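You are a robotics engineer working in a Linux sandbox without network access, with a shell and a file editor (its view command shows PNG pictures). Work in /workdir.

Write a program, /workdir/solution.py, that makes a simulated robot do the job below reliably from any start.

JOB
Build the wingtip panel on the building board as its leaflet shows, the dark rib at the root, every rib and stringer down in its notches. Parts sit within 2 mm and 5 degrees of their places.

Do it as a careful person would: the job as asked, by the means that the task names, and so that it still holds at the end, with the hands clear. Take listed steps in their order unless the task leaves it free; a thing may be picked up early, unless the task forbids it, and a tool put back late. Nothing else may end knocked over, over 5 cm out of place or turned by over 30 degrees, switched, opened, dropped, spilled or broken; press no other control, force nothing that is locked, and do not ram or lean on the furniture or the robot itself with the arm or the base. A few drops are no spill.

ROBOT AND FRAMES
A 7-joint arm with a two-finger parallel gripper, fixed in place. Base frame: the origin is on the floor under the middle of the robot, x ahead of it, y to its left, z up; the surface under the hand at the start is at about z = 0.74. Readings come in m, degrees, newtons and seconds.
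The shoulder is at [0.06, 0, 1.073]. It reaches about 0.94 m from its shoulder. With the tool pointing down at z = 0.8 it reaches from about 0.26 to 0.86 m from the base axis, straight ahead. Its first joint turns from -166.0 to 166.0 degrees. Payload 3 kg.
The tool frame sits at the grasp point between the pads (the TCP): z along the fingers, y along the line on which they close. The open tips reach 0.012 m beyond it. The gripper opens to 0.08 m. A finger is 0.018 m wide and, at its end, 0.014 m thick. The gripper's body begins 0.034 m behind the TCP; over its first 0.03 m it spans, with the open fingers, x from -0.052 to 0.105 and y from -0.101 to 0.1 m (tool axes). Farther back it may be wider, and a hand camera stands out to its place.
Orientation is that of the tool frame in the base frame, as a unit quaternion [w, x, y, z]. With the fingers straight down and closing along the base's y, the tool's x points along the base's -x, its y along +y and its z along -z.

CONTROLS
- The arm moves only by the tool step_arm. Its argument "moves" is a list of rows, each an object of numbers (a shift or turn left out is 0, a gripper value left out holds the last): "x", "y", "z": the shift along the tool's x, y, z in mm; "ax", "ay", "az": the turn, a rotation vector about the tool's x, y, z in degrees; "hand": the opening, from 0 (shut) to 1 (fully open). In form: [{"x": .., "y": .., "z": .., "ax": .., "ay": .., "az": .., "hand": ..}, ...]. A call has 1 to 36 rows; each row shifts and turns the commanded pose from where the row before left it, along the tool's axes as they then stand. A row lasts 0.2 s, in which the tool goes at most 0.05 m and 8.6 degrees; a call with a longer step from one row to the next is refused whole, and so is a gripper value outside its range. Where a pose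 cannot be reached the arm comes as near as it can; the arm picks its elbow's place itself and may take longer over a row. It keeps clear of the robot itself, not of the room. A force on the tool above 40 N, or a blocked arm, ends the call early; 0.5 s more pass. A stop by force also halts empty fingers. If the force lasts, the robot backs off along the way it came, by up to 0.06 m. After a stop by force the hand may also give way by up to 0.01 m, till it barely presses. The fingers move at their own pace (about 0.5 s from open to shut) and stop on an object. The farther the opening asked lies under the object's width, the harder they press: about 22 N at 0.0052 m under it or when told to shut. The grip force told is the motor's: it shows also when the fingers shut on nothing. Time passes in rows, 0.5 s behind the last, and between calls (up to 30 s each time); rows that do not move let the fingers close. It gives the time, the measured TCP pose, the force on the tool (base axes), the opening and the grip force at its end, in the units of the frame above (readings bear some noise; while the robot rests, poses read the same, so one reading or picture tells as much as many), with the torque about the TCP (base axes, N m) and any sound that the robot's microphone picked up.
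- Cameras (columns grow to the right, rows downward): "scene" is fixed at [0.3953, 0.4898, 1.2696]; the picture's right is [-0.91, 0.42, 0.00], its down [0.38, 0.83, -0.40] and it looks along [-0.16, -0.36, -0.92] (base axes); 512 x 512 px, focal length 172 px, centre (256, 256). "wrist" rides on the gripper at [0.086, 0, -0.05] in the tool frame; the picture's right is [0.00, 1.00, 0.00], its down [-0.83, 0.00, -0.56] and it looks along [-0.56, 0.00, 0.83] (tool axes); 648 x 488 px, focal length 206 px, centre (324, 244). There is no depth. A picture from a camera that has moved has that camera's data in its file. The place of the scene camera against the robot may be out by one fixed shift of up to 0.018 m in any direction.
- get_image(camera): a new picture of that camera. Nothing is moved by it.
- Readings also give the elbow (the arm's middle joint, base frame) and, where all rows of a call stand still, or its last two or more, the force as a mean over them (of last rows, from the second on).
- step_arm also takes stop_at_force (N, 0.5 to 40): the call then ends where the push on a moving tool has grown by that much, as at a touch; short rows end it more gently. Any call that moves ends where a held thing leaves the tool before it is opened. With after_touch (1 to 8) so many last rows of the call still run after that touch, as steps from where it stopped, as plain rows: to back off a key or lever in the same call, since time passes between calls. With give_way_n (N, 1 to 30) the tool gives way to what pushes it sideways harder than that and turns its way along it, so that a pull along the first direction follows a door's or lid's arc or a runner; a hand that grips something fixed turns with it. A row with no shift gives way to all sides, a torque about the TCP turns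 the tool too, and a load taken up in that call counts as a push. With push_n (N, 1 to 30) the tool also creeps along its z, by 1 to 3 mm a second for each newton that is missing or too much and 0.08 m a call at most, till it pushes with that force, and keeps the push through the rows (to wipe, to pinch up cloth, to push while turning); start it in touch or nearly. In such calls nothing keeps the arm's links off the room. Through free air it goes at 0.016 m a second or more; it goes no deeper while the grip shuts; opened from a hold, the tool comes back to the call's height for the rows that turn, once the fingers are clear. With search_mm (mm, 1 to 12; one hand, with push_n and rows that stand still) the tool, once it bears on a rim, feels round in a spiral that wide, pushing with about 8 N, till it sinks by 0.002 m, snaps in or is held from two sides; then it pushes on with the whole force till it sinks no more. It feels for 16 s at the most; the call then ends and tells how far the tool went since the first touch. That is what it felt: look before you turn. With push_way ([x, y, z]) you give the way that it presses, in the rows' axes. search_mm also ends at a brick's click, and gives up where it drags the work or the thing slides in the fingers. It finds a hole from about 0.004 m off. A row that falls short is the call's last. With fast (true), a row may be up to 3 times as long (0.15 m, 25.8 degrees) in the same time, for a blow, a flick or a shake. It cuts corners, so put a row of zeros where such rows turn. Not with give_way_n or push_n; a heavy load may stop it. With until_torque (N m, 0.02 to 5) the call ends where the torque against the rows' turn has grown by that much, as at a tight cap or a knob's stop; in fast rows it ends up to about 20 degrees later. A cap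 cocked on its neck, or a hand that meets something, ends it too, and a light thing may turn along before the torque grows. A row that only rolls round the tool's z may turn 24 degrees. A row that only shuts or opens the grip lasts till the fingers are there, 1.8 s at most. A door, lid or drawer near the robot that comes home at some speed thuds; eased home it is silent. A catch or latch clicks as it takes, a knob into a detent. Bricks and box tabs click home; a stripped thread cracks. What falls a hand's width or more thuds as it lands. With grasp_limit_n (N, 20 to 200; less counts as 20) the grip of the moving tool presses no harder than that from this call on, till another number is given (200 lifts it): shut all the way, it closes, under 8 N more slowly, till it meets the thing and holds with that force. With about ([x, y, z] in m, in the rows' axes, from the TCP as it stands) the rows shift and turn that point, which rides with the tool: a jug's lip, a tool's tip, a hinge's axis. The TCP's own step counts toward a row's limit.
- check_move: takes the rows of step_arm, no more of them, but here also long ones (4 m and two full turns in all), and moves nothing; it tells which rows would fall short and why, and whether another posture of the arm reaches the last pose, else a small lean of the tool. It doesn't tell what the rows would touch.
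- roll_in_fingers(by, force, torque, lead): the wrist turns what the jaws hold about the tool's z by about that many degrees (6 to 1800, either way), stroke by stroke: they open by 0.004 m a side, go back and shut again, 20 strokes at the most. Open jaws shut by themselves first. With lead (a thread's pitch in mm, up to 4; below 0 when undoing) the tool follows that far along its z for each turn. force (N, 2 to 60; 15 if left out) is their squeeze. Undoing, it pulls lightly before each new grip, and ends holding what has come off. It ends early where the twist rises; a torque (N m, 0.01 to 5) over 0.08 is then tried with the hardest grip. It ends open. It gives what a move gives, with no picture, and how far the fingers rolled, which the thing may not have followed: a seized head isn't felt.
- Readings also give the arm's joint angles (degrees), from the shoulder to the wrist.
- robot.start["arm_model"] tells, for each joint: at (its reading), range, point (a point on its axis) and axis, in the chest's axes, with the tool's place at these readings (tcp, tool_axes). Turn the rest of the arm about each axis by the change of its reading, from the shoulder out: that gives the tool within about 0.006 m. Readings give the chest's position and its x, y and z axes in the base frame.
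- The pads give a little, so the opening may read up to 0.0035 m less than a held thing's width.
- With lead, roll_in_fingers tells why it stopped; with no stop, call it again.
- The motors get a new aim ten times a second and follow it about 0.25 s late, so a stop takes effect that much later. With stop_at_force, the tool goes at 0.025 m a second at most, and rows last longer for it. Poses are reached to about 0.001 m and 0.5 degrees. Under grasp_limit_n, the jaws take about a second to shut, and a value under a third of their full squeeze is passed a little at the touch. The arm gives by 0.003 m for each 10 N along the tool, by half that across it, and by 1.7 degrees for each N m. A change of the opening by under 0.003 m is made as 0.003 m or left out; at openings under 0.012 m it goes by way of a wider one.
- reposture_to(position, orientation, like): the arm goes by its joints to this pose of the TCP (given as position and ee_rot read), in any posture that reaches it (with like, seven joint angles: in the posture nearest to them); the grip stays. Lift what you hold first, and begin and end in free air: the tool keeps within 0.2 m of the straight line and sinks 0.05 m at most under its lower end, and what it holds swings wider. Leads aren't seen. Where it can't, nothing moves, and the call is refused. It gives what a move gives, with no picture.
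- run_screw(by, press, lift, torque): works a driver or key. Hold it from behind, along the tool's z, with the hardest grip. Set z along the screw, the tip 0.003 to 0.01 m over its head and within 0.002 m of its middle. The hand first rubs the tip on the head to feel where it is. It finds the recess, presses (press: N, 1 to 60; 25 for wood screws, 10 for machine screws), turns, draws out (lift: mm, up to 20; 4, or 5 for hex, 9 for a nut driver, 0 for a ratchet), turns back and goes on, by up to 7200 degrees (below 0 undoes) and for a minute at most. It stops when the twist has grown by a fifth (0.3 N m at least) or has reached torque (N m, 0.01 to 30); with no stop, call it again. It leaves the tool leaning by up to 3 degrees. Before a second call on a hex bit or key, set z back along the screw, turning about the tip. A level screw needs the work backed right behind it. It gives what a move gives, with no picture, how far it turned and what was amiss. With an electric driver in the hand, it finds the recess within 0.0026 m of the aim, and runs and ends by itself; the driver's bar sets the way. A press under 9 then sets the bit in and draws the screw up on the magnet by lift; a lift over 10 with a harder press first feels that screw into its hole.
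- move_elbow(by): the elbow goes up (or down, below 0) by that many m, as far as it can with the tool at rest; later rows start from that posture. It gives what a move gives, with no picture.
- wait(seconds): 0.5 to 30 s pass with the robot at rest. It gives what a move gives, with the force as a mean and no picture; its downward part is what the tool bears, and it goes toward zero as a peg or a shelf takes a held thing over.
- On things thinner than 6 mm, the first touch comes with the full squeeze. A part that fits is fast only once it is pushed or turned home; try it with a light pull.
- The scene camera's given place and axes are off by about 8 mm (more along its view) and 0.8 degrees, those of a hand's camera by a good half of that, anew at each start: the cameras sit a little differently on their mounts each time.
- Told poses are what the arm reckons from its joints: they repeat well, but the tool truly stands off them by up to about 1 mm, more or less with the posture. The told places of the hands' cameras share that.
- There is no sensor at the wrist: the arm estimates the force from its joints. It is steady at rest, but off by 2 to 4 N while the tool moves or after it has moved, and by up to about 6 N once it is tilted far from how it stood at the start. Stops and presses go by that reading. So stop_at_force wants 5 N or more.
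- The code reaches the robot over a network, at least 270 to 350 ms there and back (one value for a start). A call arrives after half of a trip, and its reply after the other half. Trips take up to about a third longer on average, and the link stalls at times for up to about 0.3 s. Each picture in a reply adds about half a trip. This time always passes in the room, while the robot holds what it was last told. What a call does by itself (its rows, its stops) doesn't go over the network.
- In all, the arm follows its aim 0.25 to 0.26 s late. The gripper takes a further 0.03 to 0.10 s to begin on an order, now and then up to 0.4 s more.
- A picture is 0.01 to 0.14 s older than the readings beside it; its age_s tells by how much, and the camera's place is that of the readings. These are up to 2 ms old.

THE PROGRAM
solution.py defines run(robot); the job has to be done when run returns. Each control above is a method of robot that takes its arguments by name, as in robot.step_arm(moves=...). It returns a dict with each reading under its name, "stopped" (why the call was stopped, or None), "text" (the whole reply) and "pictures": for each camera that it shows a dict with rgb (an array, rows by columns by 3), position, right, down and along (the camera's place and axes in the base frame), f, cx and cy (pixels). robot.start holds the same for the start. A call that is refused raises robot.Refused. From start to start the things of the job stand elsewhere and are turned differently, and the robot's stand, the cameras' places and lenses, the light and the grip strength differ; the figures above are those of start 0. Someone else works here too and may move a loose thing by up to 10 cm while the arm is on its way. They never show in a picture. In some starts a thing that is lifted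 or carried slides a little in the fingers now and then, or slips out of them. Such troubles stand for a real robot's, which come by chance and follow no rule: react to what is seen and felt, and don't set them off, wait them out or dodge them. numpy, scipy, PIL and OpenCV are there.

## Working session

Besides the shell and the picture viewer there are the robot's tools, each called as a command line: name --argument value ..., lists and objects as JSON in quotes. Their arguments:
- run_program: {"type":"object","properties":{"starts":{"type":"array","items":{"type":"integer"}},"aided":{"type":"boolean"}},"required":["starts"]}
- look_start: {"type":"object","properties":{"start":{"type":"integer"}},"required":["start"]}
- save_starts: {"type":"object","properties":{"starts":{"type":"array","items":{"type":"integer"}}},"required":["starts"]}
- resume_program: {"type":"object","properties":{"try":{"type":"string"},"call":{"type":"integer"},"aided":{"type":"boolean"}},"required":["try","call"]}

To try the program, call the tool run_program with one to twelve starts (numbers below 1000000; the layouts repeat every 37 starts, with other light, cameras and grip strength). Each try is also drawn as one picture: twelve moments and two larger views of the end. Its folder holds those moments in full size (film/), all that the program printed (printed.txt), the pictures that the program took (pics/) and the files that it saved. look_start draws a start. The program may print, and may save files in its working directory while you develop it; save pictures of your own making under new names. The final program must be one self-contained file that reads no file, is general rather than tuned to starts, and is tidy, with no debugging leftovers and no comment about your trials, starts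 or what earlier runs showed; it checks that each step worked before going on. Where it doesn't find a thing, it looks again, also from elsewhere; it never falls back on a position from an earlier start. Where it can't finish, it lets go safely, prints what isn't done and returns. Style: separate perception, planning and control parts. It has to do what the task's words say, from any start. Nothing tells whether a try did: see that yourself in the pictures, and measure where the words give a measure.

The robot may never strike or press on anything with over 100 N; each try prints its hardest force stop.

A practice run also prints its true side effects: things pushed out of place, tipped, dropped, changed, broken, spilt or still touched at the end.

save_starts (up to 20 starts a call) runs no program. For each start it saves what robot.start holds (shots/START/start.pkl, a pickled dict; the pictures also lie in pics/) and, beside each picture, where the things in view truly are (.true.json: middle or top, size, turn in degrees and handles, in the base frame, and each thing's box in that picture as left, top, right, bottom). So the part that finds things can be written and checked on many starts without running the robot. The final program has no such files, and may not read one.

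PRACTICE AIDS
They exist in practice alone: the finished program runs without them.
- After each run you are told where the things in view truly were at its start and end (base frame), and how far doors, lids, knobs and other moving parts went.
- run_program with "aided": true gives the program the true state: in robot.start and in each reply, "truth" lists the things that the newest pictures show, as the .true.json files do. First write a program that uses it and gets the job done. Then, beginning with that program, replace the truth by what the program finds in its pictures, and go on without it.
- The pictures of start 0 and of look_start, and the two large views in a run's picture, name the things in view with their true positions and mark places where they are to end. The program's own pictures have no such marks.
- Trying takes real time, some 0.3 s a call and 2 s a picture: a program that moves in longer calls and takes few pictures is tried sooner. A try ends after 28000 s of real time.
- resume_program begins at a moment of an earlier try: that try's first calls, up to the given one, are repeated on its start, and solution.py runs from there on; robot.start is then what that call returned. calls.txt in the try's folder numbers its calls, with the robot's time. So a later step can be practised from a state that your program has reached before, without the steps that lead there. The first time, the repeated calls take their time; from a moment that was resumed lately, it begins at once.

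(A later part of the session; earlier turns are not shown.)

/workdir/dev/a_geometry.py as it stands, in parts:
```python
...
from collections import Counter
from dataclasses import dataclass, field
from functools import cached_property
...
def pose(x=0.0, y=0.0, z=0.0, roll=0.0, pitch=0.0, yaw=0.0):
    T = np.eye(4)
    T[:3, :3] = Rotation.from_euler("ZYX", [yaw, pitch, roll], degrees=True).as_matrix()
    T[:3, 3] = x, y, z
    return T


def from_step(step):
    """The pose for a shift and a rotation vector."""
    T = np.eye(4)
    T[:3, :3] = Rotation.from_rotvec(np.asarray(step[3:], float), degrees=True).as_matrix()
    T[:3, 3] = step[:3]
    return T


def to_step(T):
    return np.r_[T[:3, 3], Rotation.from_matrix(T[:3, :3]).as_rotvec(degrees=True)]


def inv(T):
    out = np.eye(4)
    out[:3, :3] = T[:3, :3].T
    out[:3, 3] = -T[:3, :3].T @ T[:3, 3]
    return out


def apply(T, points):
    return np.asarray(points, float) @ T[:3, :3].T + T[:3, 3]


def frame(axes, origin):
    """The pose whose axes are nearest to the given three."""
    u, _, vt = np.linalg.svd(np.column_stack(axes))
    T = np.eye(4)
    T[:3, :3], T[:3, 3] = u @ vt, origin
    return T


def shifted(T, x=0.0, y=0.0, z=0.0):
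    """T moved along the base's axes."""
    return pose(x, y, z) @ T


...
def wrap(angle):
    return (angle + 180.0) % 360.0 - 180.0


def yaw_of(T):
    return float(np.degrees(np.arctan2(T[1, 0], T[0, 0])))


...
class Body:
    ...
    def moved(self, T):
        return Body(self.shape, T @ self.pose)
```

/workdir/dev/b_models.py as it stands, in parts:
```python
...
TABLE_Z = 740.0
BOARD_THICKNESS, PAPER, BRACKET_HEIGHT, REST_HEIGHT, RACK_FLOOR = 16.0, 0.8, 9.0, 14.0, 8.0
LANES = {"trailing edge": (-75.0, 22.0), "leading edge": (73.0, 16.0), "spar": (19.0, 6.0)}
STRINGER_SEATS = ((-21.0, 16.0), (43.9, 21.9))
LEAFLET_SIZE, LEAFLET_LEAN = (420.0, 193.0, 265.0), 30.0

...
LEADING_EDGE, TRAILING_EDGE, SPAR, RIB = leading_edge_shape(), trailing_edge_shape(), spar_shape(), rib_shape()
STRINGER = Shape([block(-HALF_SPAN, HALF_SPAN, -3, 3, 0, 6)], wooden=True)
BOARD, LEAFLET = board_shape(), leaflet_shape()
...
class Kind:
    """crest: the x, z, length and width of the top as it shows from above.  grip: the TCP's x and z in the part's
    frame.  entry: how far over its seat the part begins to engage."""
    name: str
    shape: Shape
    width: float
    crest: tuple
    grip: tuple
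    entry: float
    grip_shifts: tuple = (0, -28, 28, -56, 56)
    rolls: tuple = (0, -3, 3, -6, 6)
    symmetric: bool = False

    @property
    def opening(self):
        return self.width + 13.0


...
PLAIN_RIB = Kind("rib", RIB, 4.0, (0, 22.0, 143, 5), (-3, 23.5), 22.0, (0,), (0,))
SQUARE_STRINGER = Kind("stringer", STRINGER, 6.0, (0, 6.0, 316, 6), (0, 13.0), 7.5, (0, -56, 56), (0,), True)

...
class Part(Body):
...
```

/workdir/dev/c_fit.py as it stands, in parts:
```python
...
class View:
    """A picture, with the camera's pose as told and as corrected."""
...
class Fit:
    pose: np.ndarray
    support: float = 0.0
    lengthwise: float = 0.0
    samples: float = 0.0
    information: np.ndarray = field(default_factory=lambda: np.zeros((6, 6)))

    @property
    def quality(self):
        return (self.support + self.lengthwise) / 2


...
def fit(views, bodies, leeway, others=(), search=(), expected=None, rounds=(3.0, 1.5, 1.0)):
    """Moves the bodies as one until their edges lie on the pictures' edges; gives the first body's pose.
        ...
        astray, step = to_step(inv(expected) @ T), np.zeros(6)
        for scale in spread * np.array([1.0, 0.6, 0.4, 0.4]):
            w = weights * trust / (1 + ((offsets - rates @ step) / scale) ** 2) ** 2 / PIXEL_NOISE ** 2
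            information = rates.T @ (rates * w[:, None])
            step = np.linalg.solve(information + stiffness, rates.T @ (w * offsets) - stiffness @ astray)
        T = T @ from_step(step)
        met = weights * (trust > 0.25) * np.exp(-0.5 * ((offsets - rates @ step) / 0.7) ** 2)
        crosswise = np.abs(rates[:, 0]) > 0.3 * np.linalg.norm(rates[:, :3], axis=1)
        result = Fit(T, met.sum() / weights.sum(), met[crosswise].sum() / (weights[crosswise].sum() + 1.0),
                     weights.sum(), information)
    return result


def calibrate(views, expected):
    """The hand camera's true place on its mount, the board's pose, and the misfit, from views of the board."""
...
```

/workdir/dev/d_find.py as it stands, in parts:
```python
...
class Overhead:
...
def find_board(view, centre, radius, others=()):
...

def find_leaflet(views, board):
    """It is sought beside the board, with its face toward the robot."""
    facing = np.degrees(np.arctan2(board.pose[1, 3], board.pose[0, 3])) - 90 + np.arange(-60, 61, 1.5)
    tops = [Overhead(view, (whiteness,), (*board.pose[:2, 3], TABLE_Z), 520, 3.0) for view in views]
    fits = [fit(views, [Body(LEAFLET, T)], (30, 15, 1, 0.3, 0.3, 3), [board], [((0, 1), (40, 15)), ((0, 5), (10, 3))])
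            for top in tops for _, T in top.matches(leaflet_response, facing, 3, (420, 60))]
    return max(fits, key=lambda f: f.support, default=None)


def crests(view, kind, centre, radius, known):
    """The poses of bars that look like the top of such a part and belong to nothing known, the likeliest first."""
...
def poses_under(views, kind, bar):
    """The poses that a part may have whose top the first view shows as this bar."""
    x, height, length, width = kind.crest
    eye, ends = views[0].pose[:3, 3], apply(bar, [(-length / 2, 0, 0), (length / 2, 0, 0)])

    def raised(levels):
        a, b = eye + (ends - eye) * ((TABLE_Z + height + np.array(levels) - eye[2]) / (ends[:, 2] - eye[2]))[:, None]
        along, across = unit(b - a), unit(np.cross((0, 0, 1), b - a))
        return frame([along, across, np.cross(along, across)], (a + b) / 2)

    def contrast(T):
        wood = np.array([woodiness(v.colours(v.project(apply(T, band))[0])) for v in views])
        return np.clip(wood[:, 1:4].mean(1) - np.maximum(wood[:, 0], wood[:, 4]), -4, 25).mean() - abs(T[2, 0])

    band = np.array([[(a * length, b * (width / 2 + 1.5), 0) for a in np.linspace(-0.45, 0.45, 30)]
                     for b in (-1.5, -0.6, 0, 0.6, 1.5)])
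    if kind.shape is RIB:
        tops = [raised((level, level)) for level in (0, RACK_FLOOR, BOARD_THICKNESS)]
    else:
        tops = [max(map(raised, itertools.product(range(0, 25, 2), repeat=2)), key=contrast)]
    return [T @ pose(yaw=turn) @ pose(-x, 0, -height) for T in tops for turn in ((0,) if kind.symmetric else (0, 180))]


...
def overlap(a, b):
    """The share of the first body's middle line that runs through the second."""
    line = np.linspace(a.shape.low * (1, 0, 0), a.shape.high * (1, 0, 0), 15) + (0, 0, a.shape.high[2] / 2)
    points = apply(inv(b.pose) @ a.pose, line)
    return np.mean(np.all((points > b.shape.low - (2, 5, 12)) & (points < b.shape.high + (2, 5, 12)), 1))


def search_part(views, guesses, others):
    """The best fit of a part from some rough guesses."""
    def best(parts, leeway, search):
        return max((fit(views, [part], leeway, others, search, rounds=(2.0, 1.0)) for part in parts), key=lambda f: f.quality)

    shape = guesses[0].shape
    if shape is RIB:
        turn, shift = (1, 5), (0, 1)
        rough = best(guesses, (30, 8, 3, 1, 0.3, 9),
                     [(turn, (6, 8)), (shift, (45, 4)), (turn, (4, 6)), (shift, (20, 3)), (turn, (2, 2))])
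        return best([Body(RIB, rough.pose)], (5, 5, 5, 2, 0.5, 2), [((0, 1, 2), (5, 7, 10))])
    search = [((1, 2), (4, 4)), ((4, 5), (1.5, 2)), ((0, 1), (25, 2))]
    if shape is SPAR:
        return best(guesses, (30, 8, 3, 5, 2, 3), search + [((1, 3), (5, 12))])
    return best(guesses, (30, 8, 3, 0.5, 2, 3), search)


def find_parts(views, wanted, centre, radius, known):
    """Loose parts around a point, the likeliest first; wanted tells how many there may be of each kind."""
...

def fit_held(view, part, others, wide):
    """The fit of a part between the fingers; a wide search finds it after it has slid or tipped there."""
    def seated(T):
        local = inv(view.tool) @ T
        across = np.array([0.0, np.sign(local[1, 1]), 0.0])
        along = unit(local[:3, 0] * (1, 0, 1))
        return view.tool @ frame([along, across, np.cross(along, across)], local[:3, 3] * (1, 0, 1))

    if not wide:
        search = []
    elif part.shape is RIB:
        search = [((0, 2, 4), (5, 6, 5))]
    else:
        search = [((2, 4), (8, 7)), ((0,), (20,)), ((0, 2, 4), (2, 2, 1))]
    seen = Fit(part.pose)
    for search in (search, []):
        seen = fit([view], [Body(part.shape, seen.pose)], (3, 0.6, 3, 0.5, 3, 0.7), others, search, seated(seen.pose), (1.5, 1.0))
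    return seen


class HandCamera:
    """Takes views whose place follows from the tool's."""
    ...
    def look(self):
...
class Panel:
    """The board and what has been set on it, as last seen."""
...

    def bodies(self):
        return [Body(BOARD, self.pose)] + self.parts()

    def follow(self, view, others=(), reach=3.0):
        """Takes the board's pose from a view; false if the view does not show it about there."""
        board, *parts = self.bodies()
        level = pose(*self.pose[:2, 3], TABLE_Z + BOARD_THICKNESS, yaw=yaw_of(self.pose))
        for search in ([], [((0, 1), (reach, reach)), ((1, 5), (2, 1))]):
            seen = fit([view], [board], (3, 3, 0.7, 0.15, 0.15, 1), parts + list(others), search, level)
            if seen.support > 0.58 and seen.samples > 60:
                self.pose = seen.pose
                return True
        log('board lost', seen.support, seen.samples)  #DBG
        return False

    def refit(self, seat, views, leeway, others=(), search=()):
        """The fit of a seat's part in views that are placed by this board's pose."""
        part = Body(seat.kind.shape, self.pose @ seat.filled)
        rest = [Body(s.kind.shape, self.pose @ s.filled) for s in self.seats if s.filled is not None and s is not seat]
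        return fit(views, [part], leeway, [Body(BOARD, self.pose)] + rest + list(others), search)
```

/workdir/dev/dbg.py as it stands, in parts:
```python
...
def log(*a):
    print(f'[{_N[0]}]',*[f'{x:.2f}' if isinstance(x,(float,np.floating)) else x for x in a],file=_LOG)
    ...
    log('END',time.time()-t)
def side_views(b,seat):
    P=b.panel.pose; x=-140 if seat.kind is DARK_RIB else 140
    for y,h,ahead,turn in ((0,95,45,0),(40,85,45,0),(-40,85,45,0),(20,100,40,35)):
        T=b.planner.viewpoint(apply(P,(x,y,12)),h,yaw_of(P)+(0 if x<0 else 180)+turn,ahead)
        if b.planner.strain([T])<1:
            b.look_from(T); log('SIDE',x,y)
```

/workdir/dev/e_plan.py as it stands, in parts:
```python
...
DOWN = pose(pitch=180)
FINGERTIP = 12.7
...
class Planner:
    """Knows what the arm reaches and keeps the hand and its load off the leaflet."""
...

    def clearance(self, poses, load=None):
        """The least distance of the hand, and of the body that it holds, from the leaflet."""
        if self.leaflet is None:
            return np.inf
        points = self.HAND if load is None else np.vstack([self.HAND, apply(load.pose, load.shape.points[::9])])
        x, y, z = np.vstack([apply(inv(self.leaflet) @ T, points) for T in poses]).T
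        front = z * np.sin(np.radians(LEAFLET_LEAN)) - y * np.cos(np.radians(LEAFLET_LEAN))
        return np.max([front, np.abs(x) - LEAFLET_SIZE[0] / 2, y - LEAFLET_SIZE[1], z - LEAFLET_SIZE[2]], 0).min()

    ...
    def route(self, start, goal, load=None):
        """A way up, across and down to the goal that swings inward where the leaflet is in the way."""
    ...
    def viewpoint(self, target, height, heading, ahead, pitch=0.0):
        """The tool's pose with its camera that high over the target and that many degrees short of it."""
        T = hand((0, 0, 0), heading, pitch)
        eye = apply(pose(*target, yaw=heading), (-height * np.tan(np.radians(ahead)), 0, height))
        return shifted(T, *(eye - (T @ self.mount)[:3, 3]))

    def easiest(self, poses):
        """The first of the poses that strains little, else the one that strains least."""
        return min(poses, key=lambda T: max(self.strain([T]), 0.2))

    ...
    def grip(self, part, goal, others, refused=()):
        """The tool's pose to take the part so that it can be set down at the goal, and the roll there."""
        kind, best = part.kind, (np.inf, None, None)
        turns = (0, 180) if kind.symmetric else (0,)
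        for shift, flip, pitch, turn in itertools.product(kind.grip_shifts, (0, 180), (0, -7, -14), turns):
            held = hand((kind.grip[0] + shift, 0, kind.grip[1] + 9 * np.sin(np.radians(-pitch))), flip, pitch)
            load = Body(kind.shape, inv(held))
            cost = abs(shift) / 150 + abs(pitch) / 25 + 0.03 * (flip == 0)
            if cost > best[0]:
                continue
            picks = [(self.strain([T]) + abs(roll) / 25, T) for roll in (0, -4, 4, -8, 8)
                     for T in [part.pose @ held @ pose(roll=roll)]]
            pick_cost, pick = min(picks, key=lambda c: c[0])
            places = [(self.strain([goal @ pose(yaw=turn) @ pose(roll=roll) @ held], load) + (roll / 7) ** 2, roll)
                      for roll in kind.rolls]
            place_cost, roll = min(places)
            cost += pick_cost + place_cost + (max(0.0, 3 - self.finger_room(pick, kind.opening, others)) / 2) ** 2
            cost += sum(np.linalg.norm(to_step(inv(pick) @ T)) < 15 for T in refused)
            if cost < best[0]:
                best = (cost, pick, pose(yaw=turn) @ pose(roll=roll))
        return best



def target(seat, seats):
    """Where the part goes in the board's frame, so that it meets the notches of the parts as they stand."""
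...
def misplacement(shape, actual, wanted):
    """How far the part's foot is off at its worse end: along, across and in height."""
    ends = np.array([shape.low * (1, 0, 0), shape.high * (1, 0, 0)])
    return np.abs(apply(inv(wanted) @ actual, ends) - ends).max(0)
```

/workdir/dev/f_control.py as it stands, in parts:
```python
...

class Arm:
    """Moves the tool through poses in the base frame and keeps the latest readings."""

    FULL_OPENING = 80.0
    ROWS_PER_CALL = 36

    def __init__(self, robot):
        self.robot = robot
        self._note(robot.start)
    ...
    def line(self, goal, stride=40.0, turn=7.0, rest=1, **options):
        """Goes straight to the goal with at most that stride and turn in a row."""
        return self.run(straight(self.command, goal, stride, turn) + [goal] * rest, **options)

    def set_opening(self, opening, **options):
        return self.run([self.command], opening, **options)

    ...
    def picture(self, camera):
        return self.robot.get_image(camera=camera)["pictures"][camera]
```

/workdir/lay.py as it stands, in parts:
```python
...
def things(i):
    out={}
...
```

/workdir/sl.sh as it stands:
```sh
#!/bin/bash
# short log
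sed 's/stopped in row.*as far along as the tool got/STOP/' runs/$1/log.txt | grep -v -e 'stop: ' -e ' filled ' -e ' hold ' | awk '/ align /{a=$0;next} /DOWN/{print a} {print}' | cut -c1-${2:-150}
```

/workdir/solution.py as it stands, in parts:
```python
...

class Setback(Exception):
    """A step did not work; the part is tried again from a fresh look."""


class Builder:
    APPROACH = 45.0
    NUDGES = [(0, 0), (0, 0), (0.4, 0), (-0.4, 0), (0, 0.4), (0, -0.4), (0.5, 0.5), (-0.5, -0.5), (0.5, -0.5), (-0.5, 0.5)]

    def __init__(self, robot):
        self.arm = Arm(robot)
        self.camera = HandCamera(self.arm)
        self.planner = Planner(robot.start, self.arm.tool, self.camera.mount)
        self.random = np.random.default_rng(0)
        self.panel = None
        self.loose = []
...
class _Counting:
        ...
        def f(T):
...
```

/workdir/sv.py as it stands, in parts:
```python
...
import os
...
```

View /workdir/start0/pics/000_wrist.png

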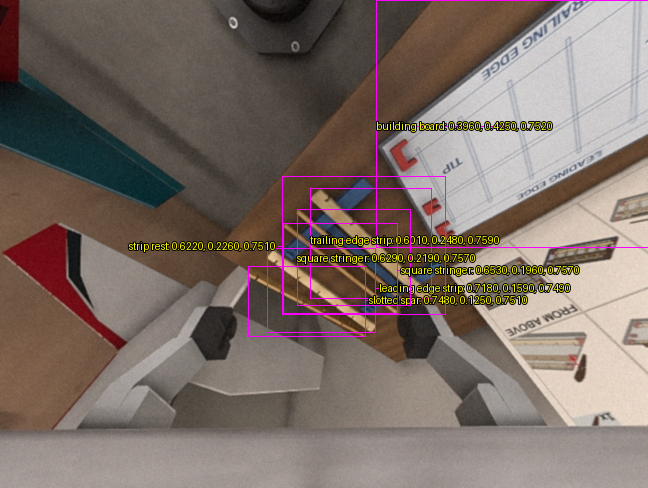

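```bash
cd /workdir && cat lay.py | head -40; ls shots | tr '\n' ' '; ls runs; ./sl.sh 016_start3 170 | head -120
```

```text
import json,pickle,numpy as np,cv2
def things(i):
    out={}
    for c in ('scene','wrist'):
        t=json.load(open(f'shots/{i}/pics/000_{c}.true.json'))
        for x in t['things']:
            out[(x['name'],tuple(x['centre']))]=x
    return list(out.values())
if __name__=='__main__':
    import matplotlib
0 1 10 11 12 13 14 15 16 17 18 19 2 20 21 22 23 24 25 26 27 28 29 3 30 31 32 33 34 35 36 4 5 6 7 8 9 002_start4
004_start1
005_start1
006_start1
007_start1
008_start1
009_start1
010_start1
011_start0
011_start1
011_start10
011_start11
011_start2
011_start3
011_start4
011_start5
011_start6
011_start7
011_start8
011_start9
012_start0
013_start1
013_start10
013_start11
013_start12
013_start2
013_start3
013_start4
013_start5
013_start6
013_start7
013_start8
013_start9
014_start3
015_start3
016_start3
017_start3
018_start0
018_start3
019_start14
020_start3
[11] calibration [-3.96 -2.19 -1.72  0.74  0.26  0.12] 0.31 [433.57 484.45 755.99] -43.69
[11] leaflet 0.84 [-64.17 182.12 -14.67   0.02   0.46  -1.32]
[11] ===== trailing edge at x 0, y -75 mm
[17]   found spar [754.09 213.79 753.9 ] 67.75 [-0.41 -0.03] 0.89
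[17]   found leading edge [612.48 271.84 754.47] 67.76 [ 0.24 -0.03] 0.88
[17]   found trailing edge [654.19 254.82 754.09] 67.76 [-0.57 -0.  ] 0.71
[17]   found stringer [691.14 239.85 754.18] 67.71 [-0.11  0.09] 0.90
[17]   found stringer [721.69 227.43 754.2 ] 67.67 [-0.12  0.14] 0.86
[17] grip 0.39 [ 0.  0. 12. -0. -0. -0.] [0. 0. 0. 0. 0. 0.]
[19]   near [-0.33  0.33 -0.01 -0.12  0.02  0.02] 0.96 0.90 247.90
[21]   down None [-0.63 -0.47 -0.23 -0.12 -0.05  0.05] [ 2.  -0.3 -0.3]
[22]   shut 20.80 [ 1.9 -0.3 -0.7]
[26]   filled
[28]   filled
[30]   filled
[32]   filled
[32]   align 3 [ 0.16  0.    0.11  0.42 -0.53  0.02] 0.16 0.06
[33] DOWN (0, 0) None 9.80 9.70 [ 0.5 -0.3  0. ] [0.17 0.11 0.14]
[34]   filled
[34]   sits [ 0.48 -0.27  2.6   0.53 -0.54  0.05]
[40] INSPECT trailing edge at x 0, y -75 mm [ 0.08 -0.24 -0.21  0.21 -0.02  0.05] 0.87 0.89
[40] ===== leading edge at x 0, y 73 mm
[40] grip 0.30 [ 0.   0.  13.5  0.  -0.   0. ] [0. 0. 0. 0. 0. 0.]
[42]   near [ 0.06  0.42 -0.45  0.06  0.    0.01] 0.97 0.95 245.38
[44]   down None [-0.01 -0.35 -0.17 -0.05 -0.07  0.1 ] [ 0.5 -0.3  1.1]
[45]   shut 14.70 [ 0.5 -0.2  1.1]
[53]   align 2 [-0.11 -0.02 -0.01  0.11 -0.02  0.01] 0.11 0.04
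[54] DOWN (0, 0) None 11.76 12.00 [-0.1 -0.5  0.7] [-0.06 -0.03  0.19]
[55]   sits [ 0.02  0.28 -0.02  0.03 -0.    0.06]
[61] INSPECT trailing edge at x 0, y -75 mm [ 0.23 -0.31 -0.52  0.03 -0.19  0.22] 0.86 0.81
[61] INSPECT leading edge at x 0, y 73 mm [-0.    0.34 -0.38  0.4  -0.07  0.04] 0.86 0.90
[61] ===== spar at x 0, y 19 mm
[61] grip 0.03 [-0.  0. 20.  0. -0. -0.] [  0.   0.   0.   0.   0. 180.]
[63]   near [-1.25  0.11 -0.12  0.02 -0.03  0.03] 0.95 0.90 246.32
[65]   down None [ 0.09 -0.06 -0.33 -0.   -0.11  0.2 ] [ 1.  -1.   0.5]
[66]   shut 5.40 [ 1.2 -0.8  0.7]
[78]   align 4 [-0.17  0.04  0.17 -0.35  0.08  0.01] 0.17 0.06
[79] DOWN (0, 0) STOP 13.17 11.90 [-0.7 -0.1  1.7] [-0.08 -0.04  0.36]
[80]   sits [ 0.4   0.25 -0.15 -0.5  -0.09 -0.04]
[86] INSPECT trailing edge at x 0, y -75 mm [ 0.22 -0.16 -0.4   0.28 -0.   -0.04] 0.88 0.86
[86] INSPECT leading edge at x 0, y 73 mm [-0.05  0.04 -0.4   0.03  0.03  0.06] 0.90 0.84
[86] INSPECT spar at x 0, y 19 mm [-0.48 -0.46 -0.68 -0.61 -0.08  0.01] 0.86 0.78
[86] ===== dark rib at x -140, y 0 mm
[92]   found rib [199.23 781.5  747.48] 55.77 [ 0.03 -0.03] 0.82
[92]   found rib [283.97 724.53 746.68] 55.77 [-0.24 -0.04] 0.82
[92]   found rib [227.37 762.32 747.28] 55.79 [-0.16 -0.03] 0.79
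[92]   found dark rib [255.57 743.66 746.59] 55.82 [-0.   -0.05] 0.79
[92]   found rib [171.08 800.4  747.73] 55.91 [ 0.09 -0.  ] 0.77
[92]   found rib [312.15 705.27 746.69] 55.77 [-0.13 -0.04] 0.76
[92] grip 0.01 [ -3.    0.   23.5   0.   -0.  180. ] [0. 0. 0. 0. 0. 0.]
[94]   near [-0.1  -1.19  0.06 -0.04 -0.01 -0.01] 0.91 0.60 103.50
[96]   down None [-0.14 -0.01  0.45 -0.16 -0.16  0.27] [1.1 0.1 0.4]
[97]   shut 3.20 [ 0.7 -0.8 -0.2]
[113]   align 6 [0.15 0.06 0.43 0.22 0.1  0.17] 0.15 0.27
[114] DOWN (0, 0) STOP 26.43 16.30 [ 0.3  0.  -0.7] [0.   0.12 0.09]
[115]   sits [ 0.67  0.39  9.14  0.2  -0.08  0.21]
[131]   align 7 [-0.13  0.23 -0.07  0.21  0.23  0.02] 0.13 0.26
[132] DOWN (0, 0) STOP 25.93 15.70 [0.5 1.3 0.3] [-0.13  0.14  0.15]
[133]   sits [ 0.38 -0.12  9.4   0.21  0.1   0.22]
[161]   align 13 [ 0.15  0.36  0.24  0.27  0.16 -0.02] 0.15 0.38
[162] DOWN (0.4, 0) STOP 26.24 15.40 [-0.9 -0.2  2.3] [-0.03  0.06  0.14]
[163]   sits [ 0.49 -0.    9.88  0.3   0.12  0.13]
[171]   align 3 [-0.18 -0.18  0.04  0.23  0.11  0.03] 0.18 0.22
[172] DOWN (-0.4, 0) STOP 26.04 23.40 [ 1.3 -0.4  1.3] [0.06 0.18 0.17]
[173]   sits [-1.21 -0.22  1.94  0.21  0.94  0.12]
[179]   align 2 [-0.05  0.05  0.54  0.44  0.38 -0.06] 0.05 0.13
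[180] DOWN (0, 0.4) STOP 26.54 23.80 [ 1.5  0.8 -0.1] [-0.1   0.21  0.12]
[181]   sits [-0.67  0.18  1.9   0.34  1.28  0.05]
[199]   align 8 [-0.28 -0.06 -0.08  0.3   0.22  0.07] 0.28 0.15
[200] DOWN (0, -0.4) STOP 25.92 22.70 [ 0.3 -0.5  1.4] [0.09 0.1  0.2 ]
[201]   sits [-0.8  -0.06  2.5   0.29  1.14 -0.06]
[213]   align 5 [-0.    0.06 -0.24  0.21 -0.28 -0.01] 0.00 0.07
[214] DOWN (0.5, 0.5) STOP 25.76 14.40 [ 0.2 -1.9 -0.8] [0.17 0.13 0.1 ]
[215]   sits [-0.03  0.09  9.96  0.18 -0.11 -0.11]
[219]   align 1 [-0.12 -0.11 -0.17  0.24 -0.36 -0.01] 0.12 0.12
[220] DOWN (-0.5, -0.5) STOP 25.83 20.80 [0.6 0.3 0.5] [0.01 0.15 0.14]
[221]   sits [-1.15 -0.38  4.04  0.29  0.17 -0.17]
[231]   align 4 [ 0.03 -0.09 -0.33  0.38 -0.11  0.09] 0.03 0.21
[232] DOWN (0.5, -0.5) STOP 25.67 21.60 [ 1.1  1.2 -0.5] [-0.03  0.18  0.12]
[233]   sits [-0.68 -0.32  3.5   0.45  0.58 -0.11]
[237]   align 1 [-0.06 -0.13  0.5   0.64  0.1  -0.02] 0.06 0.15
[238] DOWN (-0.5, 0.5) STOP 26.50 22.50 [ 2.8  0.1 -0.7] [0.16 0.27 0.27]
[239]   sits [-1.02  0.28  3.15  0.72  0.85 -0.11]
[240] SETBACK the dark rib does not go into its seat
[240] END 186.64
```

```bash
cd /workdir && cat > t19.py <<'EOF'
from lay import things
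import numpy as np, collections
names=collections.defaultdict(list)
for i in range(37):
    for t in things(i):
        names[t['name']].append((i,t))
for n,l in names.items():
    z=np.array([t['centre'][2] for _,t in l])*1000
    print(n,len(l),'z',z.min(),np.median(z),z.max(),'size',l[0][1]['size'], 'tilts',sorted(set(round(t.get('tilt',0) or 0) for _,t in l))[:12])
EOF
python3 t19.py | cut -c1-200; cat t15.py | head -40
```

```text
building board 37 z 752.0 752.0 752.0 size [0.36, 0.21, 0.025] tilts [0]
leading edge strip 37 z 749.0 763.0 763.0 size [0.316, 0.016, 0.019] tilts [0, 5]
trailing edge strip 37 z 759.0 759.0 759.0 size [0.316, 0.022, 0.011] tilts [0]
slotted spar 37 z 751.0 765.0 765.0 size [0.316, 0.006, 0.022] tilts [0, 4, 10]
dark root rib 37 z 763.0 763.0 763.0 size [0.004, 0.143, 0.03] tilts [0]
wing rib 185 z 763.0 763.0 763.0 size [0.004, 0.143, 0.03] tilts [0]
square stringer 74 z 757.0 757.0 757.0 size [0.316, 0.006, 0.006] tilts [0]
strip rest 13 z 751.0 751.0 751.0 size [0.248, 0.19, 0.022] tilts [0]
leaflet 8 z 873.0 873.0 873.0 size [0.42, 0.193, 0.265] tilts [0]
rib holder 15 z 747.0 747.0 747.0 size [0.2, 0.162, 0.015] tilts [0]
from lib import *
import sv
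# rib finder on stored scans
cases=[('017_start3',(137,139)),('016_start3',(89,91)),('014_start3',(119,121)),('014_start3',(127,129))]
for r,ns in cases:
    print(r,[n for n in sorted(runviews(r)) if abs(n-ns[0])<6])
    views=[RV(r,n) for n in ns]; t=time.time()
    B=pose(433,484,740,yaw=-44)@pose(y=1,z=16)
    known=[Body(BOARD,B)]+[Body(s.kind.shape,B@s.place) for s in building_order()[:3]]
    for p in find_parts(views,{DARK_RIB:1,PLAIN_RIB:5},(242,753,754),330,known): print('  ',p.kind.name,p.pose[:3,3],round(yaw_of(p.pose),1),round(p.quality,2))
    print(time.time()-t)
```

```bash
cd /workdir && cp -r dev v/dev_ctx3 && python3 - <<'EOF'
import re
def sub(f,a,b,n=1):
    s=open(f).read(); assert a in s,(f,a); open(f,'w').write(s.replace(a,b,n))
sub('dev/b_models.py','''    """crest: the x, z, length and width of the top as it shows from above.  grip: the TCP's x and z in the part's
    frame.  entry: how far over its seat the part begins to engage."""''','''    """crest: the x, z, length and width of the top as it shows from above.  grip: the TCP's x and z in the part's
    frame.  entry: how far over its seat the part begins to engage.  grip_shifts: how far toward the hand camera the
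    grip may be moved, the best first.  rolls: how far the part may lean as it goes into its seat."""''')
sub('dev/b_models.py','7.5, (0, -56, 56), (0,), True)','7.5, (63, 0, -56), (0,), True)')
sub('dev/e_plan.py','''            held = hand((kind.grip[0] + shift, 0, kind.grip[1] + 9 * np.sin(np.radians(-pitch))), flip, pitch)
            load = Body(kind.shape, inv(held))
            cost = abs(shift) / 150 +''','''            x = kind.grip[0] + (shift if flip else -shift)
            held = hand((x, 0, kind.grip[1] + 9 * np.sin(np.radians(-pitch))), flip, pitch)
            load = Body(kind.shape, inv(held))
            cost = abs(shift - kind.grip_shifts[0]) / 150 +''')
sub('dev/c_fit.py','''    information: np.ndarray = field(default_factory=lambda: np.zeros((6, 6)))
''','')
sub('dev/c_fit.py','''(weights[crosswise].sum() + 1.0),
                     weights.sum(), information)''','''(weights[crosswise].sum() + 1.0), weights.sum())''')
sub('dev/a_geometry.py','import dataclass, field','import dataclass')
sub('dev/d_find.py','''        rough = best(guesses, (30, 8, 3, 1, 0.3, 9),
                     [(turn, (6, 8)), (shift, (45, 4)), (turn, (4, 6)), (shift, (20, 3)), (turn, (2, 2))])
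        return best([Body(RIB, rough.pose)], (5, 5, 5, 2, 0.5, 2), [((0, 1, 2), (5, 7, 10))])''','''        return best(guesses, (30, 8, 0.3, 1, 0.3, 9),
                    [(turn, (6, 8)), (shift, (45, 4)), (turn, (4, 6)), (shift, (20, 3)), (turn, (2, 2))])''')
sub('dev/d_find.py','''        tops = [raised((level, level)) for level in (0, RACK_FLOOR, BOARD_THICKNESS)]''','''        tops = [raised((RACK_FLOOR, RACK_FLOOR))]''')
EOF
cat > dev/g_job.py <<'EOF'
# ======================================================================================
# The job: looking around
# ======================================================================================


class Scout:
    """Carries the hand camera about and keeps what it has found: the panel, the leaflet and the loose parts."""

    def __init__(self, hand):
        self.hand, self.planner, self.camera = hand, hand.planner, hand.camera
        self.panel = None
        self.loose = []
        self.leads = []

    def look_from(self, tool):
        self.hand.travel(tool, None if self.hand.held else Arm.FULL_OPENING)
        return self.camera.look()

    def overview(self, bearing):
        place = self.planner.shoulder * (1, 1, 0) + apply(pose(yaw=bearing), (330, 0, TABLE_Z + 350))
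        return self.look_from(hand(place, bearing, 12))

    def bearings(self, point):
        first = self.planner.bearing(point)
        return [first + turn for turn in (0, -50, 50, -100, 100) if abs(first + turn) < 150]

    def sightings_of_board(self, near):
        """Overviews that show the board, each with the board's rough pose."""
        for bearing in self.bearings(near):
            overview = self.overview(bearing)
            seen = find_board(overview, apply(pose(yaw=bearing), (600, 0, 0)), 500, self.hand.load())
            log('board?', bearing, seen and seen.support)  #DBG
            if seen and seen.support > 0.45:
                yield overview, level_board(seen.pose)

    def survey(self):
        """Finds the board and the leaflet, and the hand camera's true place on its mount."""
        planner = self.planner
        hint = find_board(View(self.hand.picture("scene")), (250, 250), 800)
        for overview, board in self.sightings_of_board((hint.pose if hint and hint.support > 0.5 else self.hand.tool)[:3, 3]):
            centre, heading = board[:3, 3], planner.bearing(board[:3, 3])
            views = [self.look_from(planner.viewpoint(centre, height, heading + turn, ahead))
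                     for turn, height, ahead in ((-75, 200, 20), (0, 230, 15), (75, 200, 20), (150, 200, 20))]
            correction, board, error = calibrate(views, board)
            log('calibration', to_step(correction), error, board[:3, 3], yaw_of(board))  #DBG
            if error < 1.0:
                self.camera.correction, self.panel = correction, Panel(board)
                overview.pose = overview.told @ correction
                self.note_leaflet([overview, views[1]])
                return
        raise Setback("the building board is not to be seen")

    def note_leaflet(self, views):
        leaflet = find_leaflet(views, Body(BOARD, self.panel.pose))
        log('leaflet', leaflet.support, to_step(inv(self.panel.pose) @ leaflet.pose))  #DBG
        if leaflet and leaflet.support > 0.6:
            self.planner.leaflet = leaflet.pose

    def find_board_again(self):
        panel, planner = self.panel, self.planner
        for overview, board in self.sightings_of_board(panel.pose[:3, 3]):
            turned = abs(wrap(yaw_of(board) - yaw_of(panel.pose))) > 90
            panel.pose = board @ pose(y=-2, yaw=180) if turned else board
            view = self.look_from(planner.viewpoint(board[:3, 3], 230, planner.bearing(board[:3, 3]), 15))
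            if panel.follow(view, self.hand.load(), 12.0):
                log('board again', panel.pose[:3, 3], yaw_of(panel.pose))  #DBG
                self.note_leaflet([overview, view])
                return
        raise Setback("the building board is not to be seen")

    def fixtures(self):
        leaflet = self.planner.leaflet
        return self.panel.bodies() + ([] if leaflet is None else [Body(LEAFLET, leaflet)])

    def scan(self, centre):
        """Looks at the surroundings of a point from two sides and notes the loose parts there."""
        planner, bearing = self.planner, self.planner.bearing(centre)
        centre = np.array([*centre[:2], TABLE_Z + REST_HEIGHT])
        views = [self.look_from(planner.easiest([planner.viewpoint(centre, height, bearing + turn, ahead)
                                                 for ahead in aheads for turn in turns]))
                 for height, aheads, turns in ((260, (22, 30), (0, 30, -30)), (220, (20, 30), (70, -70)))]
        wanted = Counter(s.kind for s in self.panel.seats if s.filled is None)
        found = find_parts(views, wanted, centre, 330, self.fixtures())
        log('scan', centre)  #DBG
        for p in found: log('  found', p.kind.name, p.pose[:3, 3], yaw_of(p.pose), to_step(pose(yaw=-yaw_of(p.pose)) @ p.pose)[3:5], p.quality)  #DBG
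        self.loose = found + [p for p in self.loose if np.linalg.norm(p.pose[:3, 3] - centre) > 150
                              and all(overlap(p, q) < 0.4 for q in found)]

    def places_to_look(self, kind):
        """Where a part of that kind may be: where one was glimpsed or lost, then where an overview shows its like."""
        while self.leads:
            yield self.leads.pop()
        yield from [p.pose[:3, 3] for p in self.loose if p.kind is kind][:1]
        scanned = []
        for bearing in self.bearings(self.panel.pose[:3, 3]):
            overview = self.overview(bearing)
            for _ in range(3):
                known = self.fixtures() + [p for p in self.loose if p.quality > 0.7]
                places = [bar[:3, 3] for bar in crests(overview, kind, apply(pose(yaw=bearing), (600, 0, 0)), 600, known)]
                places = [p for p in places if self.planner.may_reach(p) and all(np.linalg.norm(p - q) > 110 for q in scanned)]
                scanned += places[:1]
                yield from places[:1]

    def locate(self, kind):
        places = self.places_to_look(kind)
        while True:
            parts = [p for p in self.loose if p.kind is kind and p.quality > 0.62]
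            if parts:
                return max(parts, key=lambda p: p.quality)
            place = next(places, None)
            if place is None:
                raise Setback(f"no {kind.name} is to be seen")
            self.scan(place)

    def doubt(self, part):
        """Forgets a part and its neighbours, so that their place is looked at anew."""
        self.loose = [p for p in self.loose if np.linalg.norm((p.pose - part.pose)[:3, 3]) > 200]
        self.leads.append(part.pose[:3, 3])

    def inspect(self, seat):
        """Measures the parts on the board from two places beside the seat."""
        panel, planner = self.panel, self.planner
        heading, views = yaw_of(self.hand.command @ DOWN), []
        for side in (-55, 55):
            middle = apply(pose(*(panel.pose @ seat.place)[:3, 3], yaw=heading), (0, side, 0))
            view = self.look_from(planner.easiest([planner.viewpoint(middle, height, heading, 28) for height in (170, 200)]))
            if not panel.follow(view):
                raise BoardMoved()
            views.append((view, inv(panel.pose) @ view.pose))
        for view, place in views:
            view.pose = panel.pose @ place
        for other in panel.seats:
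            if other.filled is not None:
                seen = panel.refit(other, [v for v, _ in views], (1, 1, 1, 1, 0.5, 0.5))
                log('INSPECT', other, to_step(inv(other.place) @ inv(panel.pose) @ seen.pose), seen.support, seen.lengthwise)  #DBG
                other.filled = inv(panel.pose) @ seen.pose


# ======================================================================================
# The job: building
# ======================================================================================


class Builder:
    APPROACH = 45.0
    NUDGES = [(0, 0), (0, 0), (-0.4, 0), (0.4, 0), (0, 0.4), (0, -0.4), (-0.5, -0.5), (0.5, 0.5), (-0.5, 0.5), (0.5, -0.5)]

    def __init__(self, robot):
        self.hand = Hand(robot)
        self.planner, self.camera = self.hand.planner, self.hand.camera
        self.scout = Scout(self.hand)
        self.turned = np.eye(4)

    @property
    def panel(self):
        return self.scout.panel

    def take(self, seat):
        """Takes a part for the seat and lifts it."""
        hand, scout = self.hand, self.scout
        part = scout.locate(seat.kind)
        others = [p for p in scout.loose if p is not part] + self.panel.bodies()
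        cost, pick, self.turned = self.planner.grip(part, self.panel.pose @ seat.place, others)
        grip = inv(part.pose) @ pick
        log('grip', cost, to_step(grip @ DOWN), to_step(self.turned))  #DBG
        hand.travel(shifted(pick, z=self.APPROACH), part.kind.opening)
        seen = fit_below(self.camera.look(), part, others)
        log('  near', to_step(inv(part.pose) @ seen.pose), seen.support, seen.lengthwise, seen.samples)  #DBG
        if seen.support < 0.65 or seen.lengthwise < 0.35:
            scout.doubt(part)
            raise Setback(f"the {part.kind.name} is no longer where it was seen")
        pick = seen.pose @ grip
        pick = shifted(pick, z=max(0.0, TABLE_Z + FINGERTIP + 1.2 - pick[2, 3]))
        hand.line(shifted(pick, z=25), rest=0)
        touched = hand.touch(pick, stride=4, force=8)
        log('  down', touched, to_step(inv(pick) @ hand.tool), hand.force)  #DBG
        if not hand.grasp(Part(part.shape, seen.pose, part.kind)):
            scout.doubt(part)
            raise Setback(f"the fingers did not close on the {part.kind.name}")
        scout.loose.remove(part)
        hand.line(shifted(hand.command, z=25), stride=8, rest=0)
        self.see_hold(self.camera.look(), wide=True)

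    def see_hold(self, view, wide=False):
        """Updates the part's pose in the hand from a view and gives the part in the base frame."""
        held = self.hand.held
        part = held.moved(view.tool)
        seen = fit_held(view, part, self.panel.parts(), False)
        if wide or seen.quality < 0.65:
            seen = max(seen, fit_held(view, part, self.panel.parts(), True), key=lambda f: f.quality)
        log('  hold' if not wide else '  HOLD', to_step(inv(part.pose) @ seen.pose), seen.support, seen.lengthwise, self.hand.opening)  #DBG
        held.pose = inv(view.tool) @ seen.pose
        return Body(held.shape, seen.pose)

    def sight(self, seat, wide=False):
        """The held part's pose in the board's frame, from one picture of both."""
        view, panel = self.camera.look(), self.panel
        part = self.see_hold(view, wide)
        if not panel.follow(view, [part]):
            raise BoardMoved()
        for other in panel.bearers(seat):
            seen = panel.refit(other, [view], (0.2, 0.2, 0.1, 0.3, 0.03, 0.1), [part])
            if seen.support > 0.6:
                other.filled = inv(panel.pose) @ seen.pose
        log('  filled', *[to_step(inv(s.place) @ s.filled)[[0, 1, 5]] for s in panel.bearers(seat)])  #DBG
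        return inv(panel.pose) @ part.pose

    def align(self, seat, offset):
        """Brings the held part to its target with this offset.  The arm comes to rest a little off its aim, and
        differently each time, so the errors of several arrivals are averaged."""
        hand, shape = self.hand, self.hand.held.shape
        arrivals = 0
        for attempt in range(12):
            actual = self.sight(seat, wide=attempt == 0)
            wanted = target(seat, self.panel.seats) @ offset @ self.turned
            error = to_step(inv(wanted) @ actual)
            along, across, height = misplacement(shape, actual, wanted)
            log('  align', attempt, error, along, across)  #DBG
            allowed = seat.kind.tolerance + 0.02 * attempt
            if max(along, across) < allowed and height < 1.5:
                break
            arrivals = 0 if max(along, across) > 1.2 else arrivals + 1
            turning = abs(np.radians(error[5])) * shape.high[0] > 0.55 * allowed
            error *= [1, 1, 1, abs(error[3]) > 0.5, abs(error[4]) > 0.4, turning]
            goal = hand.command @ hand.held.pose @ inv(from_step(error / np.clip(arrivals, 1, 3))) @ inv(hand.held.pose)
            hand.run([goal @ pose(z=-3, yaw=turning), goal, goal])
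        return actual

    def shift_on_board(self, x=0.0, y=0.0, z=0.0):
        return shifted(self.hand.command, *(self.panel.pose[:3, :3] @ (x, y, z)))

    def height_over(self, seat):
        """How far the held part's foot is over its seat, by the arm's readings."""
        return (inv(self.panel.pose) @ self.hand.tool @ self.hand.held.pose)[2, 3] - seat.place[2, 3]

    def lower(self, seat, height, force=7):
        """Lowers the held part to this height over its seat, or till it or the fingers would touch."""
        depth = min(self.height_over(seat) - height, (inv(self.panel.pose) @ self.hand.tool)[2, 3] - FINGERTIP - 1.5)
        touched = self.hand.touch(self.shift_on_board(z=-depth), stride=2, force=force)
        log('DOWN', touched, depth, self.height_over(seat), self.hand.force, self.hand.torque)  #DBG
        return touched

    def enter_strip(self, seat):
        """Lowers a strip between its brackets and lays it against them, so that the notches of all three line up."""
        self.lower(seat, -0.5)
        if self.height_over(seat) > 5:
            return False
        self.hand.line(self.shift_on_board(-0.9, 0.8 * np.sign(seat.place[1, 3])))
        return True

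    def enter_rib(self, seat):
        self.lower(seat, -1.0)
        if self.height_over(seat) > 6:
            return False
        self.hand.line(self.shift_on_board(z=-min(self.height_over(seat), 3)), stride=1)
        return True

    def enter_stringer(self, seat):
        """Sets the stringer on the notches' lower rims and slides it up to the higher ones, where it drops in."""
        toward = -np.sign(seat.place[1, 3])
        self.lower(seat, 2.0, 6)
        self.hand.line(self.shift_on_board(z=-0.7))
        self.sight(seat)  #DBG
        self.hand.line(self.shift_on_board(y=toward * (LEAD_IN + 0.8)), stride=0.6)
        log('  slid', to_step(inv(target(seat, self.panel.seats) @ self.turned) @ self.sight(seat)), self.hand.force)  #DBG
        self.hand.line(self.shift_on_board(y=-toward * 0.5))
        self.lower(seat, -1.0)
        return self.height_over(seat) < 3.5

    def set_down(self, seat):
        hand, kind = self.hand, seat.kind
        enter = {RIB: self.enter_rib, STRINGER: self.enter_stringer}.get(kind.shape, self.enter_strip)
        hover = pose(0, np.sign(seat.place[1, 3]) * LEAD_IN * (kind.shape is STRINGER), kind.entry + 3.0)
        over_seat = self.panel.pose @ shifted(target(seat, self.panel.seats) @ hover, z=14)
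        hand.travel(over_seat @ self.turned @ inv(hand.held.pose))
        for along, across in self.NUDGES:
            self.align(seat, pose(along, across) @ hover)
            top, held = hand.command, hand.held.pose
            if enter(seat):
                actual = self.sight(seat)
                log('  sits', (along, across), to_step(inv(seat.place @ self.turned) @ actual))  #DBG
                if misplacement(kind.shape, actual, seat.place @ self.turned)[2] < 4.5:
                    hand.release(max(12.0, kind.width + 8))
                    seat.filled = target(seat, self.panel.seats)
                    hand.line(shifted(hand.command, z=40), stride=10, rest=0)
                    return
            else: log('  stuck', (along, across), to_step(inv(seat.place @ self.turned) @ self.sight(seat)))  #DBG
            hand.held.pose = held
            hand.line(top, stride=4)
        raise Setback(f"the {kind.name} does not go into its seat")

    def fill(self, seat):
        lost = False
        for attempt in range(6):
            try:
                log('=====', seat)  #DBG
                if lost:
                    self.scout.find_board_again()
                    lost = False
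                if seat.filled is None:
                    if not self.hand.held:
                        self.take(seat)
                    self.set_down(seat)
                self.scout.inspect(seat)
                return True
            except Setback as setback:
                print(setback)
                log('SETBACK', setback)  #DBG
                lost = isinstance(setback, BoardMoved)
                if isinstance(setback, Slip):
                    self.scout.leads.append(self.hand.tool[:3, 3])
                    log('SLIP at', self.hand.tool[:3, 3], (inv(self.panel.pose) @ self.hand.tool)[:3, 3])  #DBG
                    self.scout.scan(self.hand.tool[:3, 3]); return False  #DBG
                if 'does not go' in str(setback) or 'to be seen' in str(setback): return False  #DBG
        return False

    def build(self):
        self.scout.survey()
        for seat in self.panel.seats:
            if not self.fill(seat):
                return
        print("the panel is built")


def run(robot):
    Builder(robot).build()
EOF
cat >> dev/f_control.py <<'EOF'
class Hand(Arm):
    """The arm with its camera, its planner and the part that it holds, posed in the tool's frame."""

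    def __init__(self, robot):
        super().__init__(robot)
        self.camera = HandCamera(self)
        self.planner = Planner(robot.start, self.tool, self.camera.mount)
        self.held = None

    def load(self):
        return [self.held.moved(self.tool)] if self.held else []

    def run(self, poses, opening=None, **options):
        """As Arm.run, but a lost part, or a stop where no touch was sought, is a setback."""
        stopped = super().run(poses, opening, **options)
        if self.held and not self.closes_on(self.held.kind):
            name, self.held = self.held.kind.name, None
            raise Slip(f"the {name} has slipped out of the fingers")
        if stopped and "stop_at_force" not in options:
            raise Setback(f"the arm was stopped: {stopped}")
        return stopped

    def closes_on(self, kind):
        return abs(self.opening - kind.width + 1) < 2.2

    def travel(self, goal, opening=None):
        self.run(self.planner.route(self.command, goal, self.held) + [goal], opening)
        self.command = self.command @ from_step(0.4 * to_step(inv(self.command) @ self.tool))

    def touch(self, goal, stride, force):
        """Goes gently toward the goal; tells whether it met something on the way."""
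        return bool(self.line(goal, stride, stop_at_force=force))

    def grasp(self, part):
        """Shuts the fingers on the part; where they find it too thick or too thin, they open and rise again."""
        self.set_opening(0)
        log('  shut', self.opening, self.force)  #DBG
        if self.closes_on(part.kind):
            self.held = Part(part.shape, pose(y=-(inv(self.tool) @ part.pose)[1, 3]) @ inv(self.tool) @ part.pose, part.kind)
            return True
        self.set_opening(max(part.kind.opening, self.opening + 6))
        self.line(shifted(self.command, z=40), stride=10, rest=0)
        return False

    def release(self, opening):
        self.held = None
        self.set_opening(opening)
EOF
python3 - <<'EOF'
def sub(f,a,b,n=1):
    s=open(f).read(); assert a in s,(f,a); open(f,'w').write(s.replace(a,b,n))
sub('dev/f_control.py','''class Arm:''','''class Setback(Exception):
    """A step did not work and is tried again from a fresh look."""


class Slip(Setback):
    """The held part is gone."""


class BoardMoved(Setback):
    def __init__(self):
        super().__init__("the board is no longer where it was seen")


class Arm:''')
sub('dev/f_control.py','''[camera]

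class Hand''','''[camera]


class Hand''') if '[camera]\n\nclass Hand' in open('dev/f_control.py').read() else None
sub('dev/b_models.py','''STRINGER_SEATS = ((-21.0, 16.0), (43.9, 21.9))''','''STRINGER_SEATS = ((-21.0, 16.0), (43.9, 21.9))
LEAD_IN = 1.6''')
sub('dev/b_models.py','''    symmetric: bool = False
''','''    symmetric: bool = False
    tolerance: float = 0.28
''')
sub('dev/b_models.py','(63, 0, -56), (0,), True)','(63, 0, -56), (0,), True, 0.6)')
sub('dev/e_plan.py','''    def clearance(self''','''    def may_reach(self, point):
        return np.linalg.norm((point - self.shoulder)[:2]) < 950

    def clearance(self''')
sub('dev/d_find.py','''def find_leaflet''','''def level_board(T):
    return pose(*T[:2, 3], TABLE_Z + BOARD_THICKNESS, yaw=yaw_of(T))


def find_leaflet''')
sub('dev/d_find.py','''        level = pose(*self.pose[:2, 3], TABLE_Z + BOARD_THICKNESS, yaw=yaw_of(self.pose))
''','')
sub('dev/d_find.py','search, level)','search, level_board(self.pose))')
sub('dev/d_find.py','''def fit_held(''','''def fit_below(view, part, others):
    """The fit of a part from just over it, before it is taken."""
    leeway = (3, 2, 1.5, 0.5, 0.3, 1) if part.shape is RIB else (3, 2, 0.7, 0.5, 0.3, 1)
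    fits = [fit([view], [part], leeway, others, search) for search in ([((1, 5), (3, 1))], [((1, 5), (5, 2)), ((0, 1), (6, 1))])]
    return max(fits, key=lambda f: f.quality)


def fit_held(''')
sub('dev/d_find.py','''    def bodies(self):''','''    def bearers(self, seat):
        """The seats of the parts into whose notches this seat's part goes."""
        return {RIB: self.seats[:3], STRINGER: self.seats[3:9]}.get(seat.kind.shape, [])

    def bodies(self):''')
s=open('dev/dbg.py').read(); open('dev/dbg.py','w').write(s[:s.index('def side_views')])
EOF
grep -n -A3 'def picture' dev/f_control.py; python3 build.py dbg.py && python3 -c "import ast;ast.parse(open('solution.py').read())"; python3 -m pyflakes solution.py 2>/dev/null | head
```

```text
67:    def picture(self, camera):
68-        return self.robot.get_image(camera=camera)["pictures"][camera]
69-
70-
```

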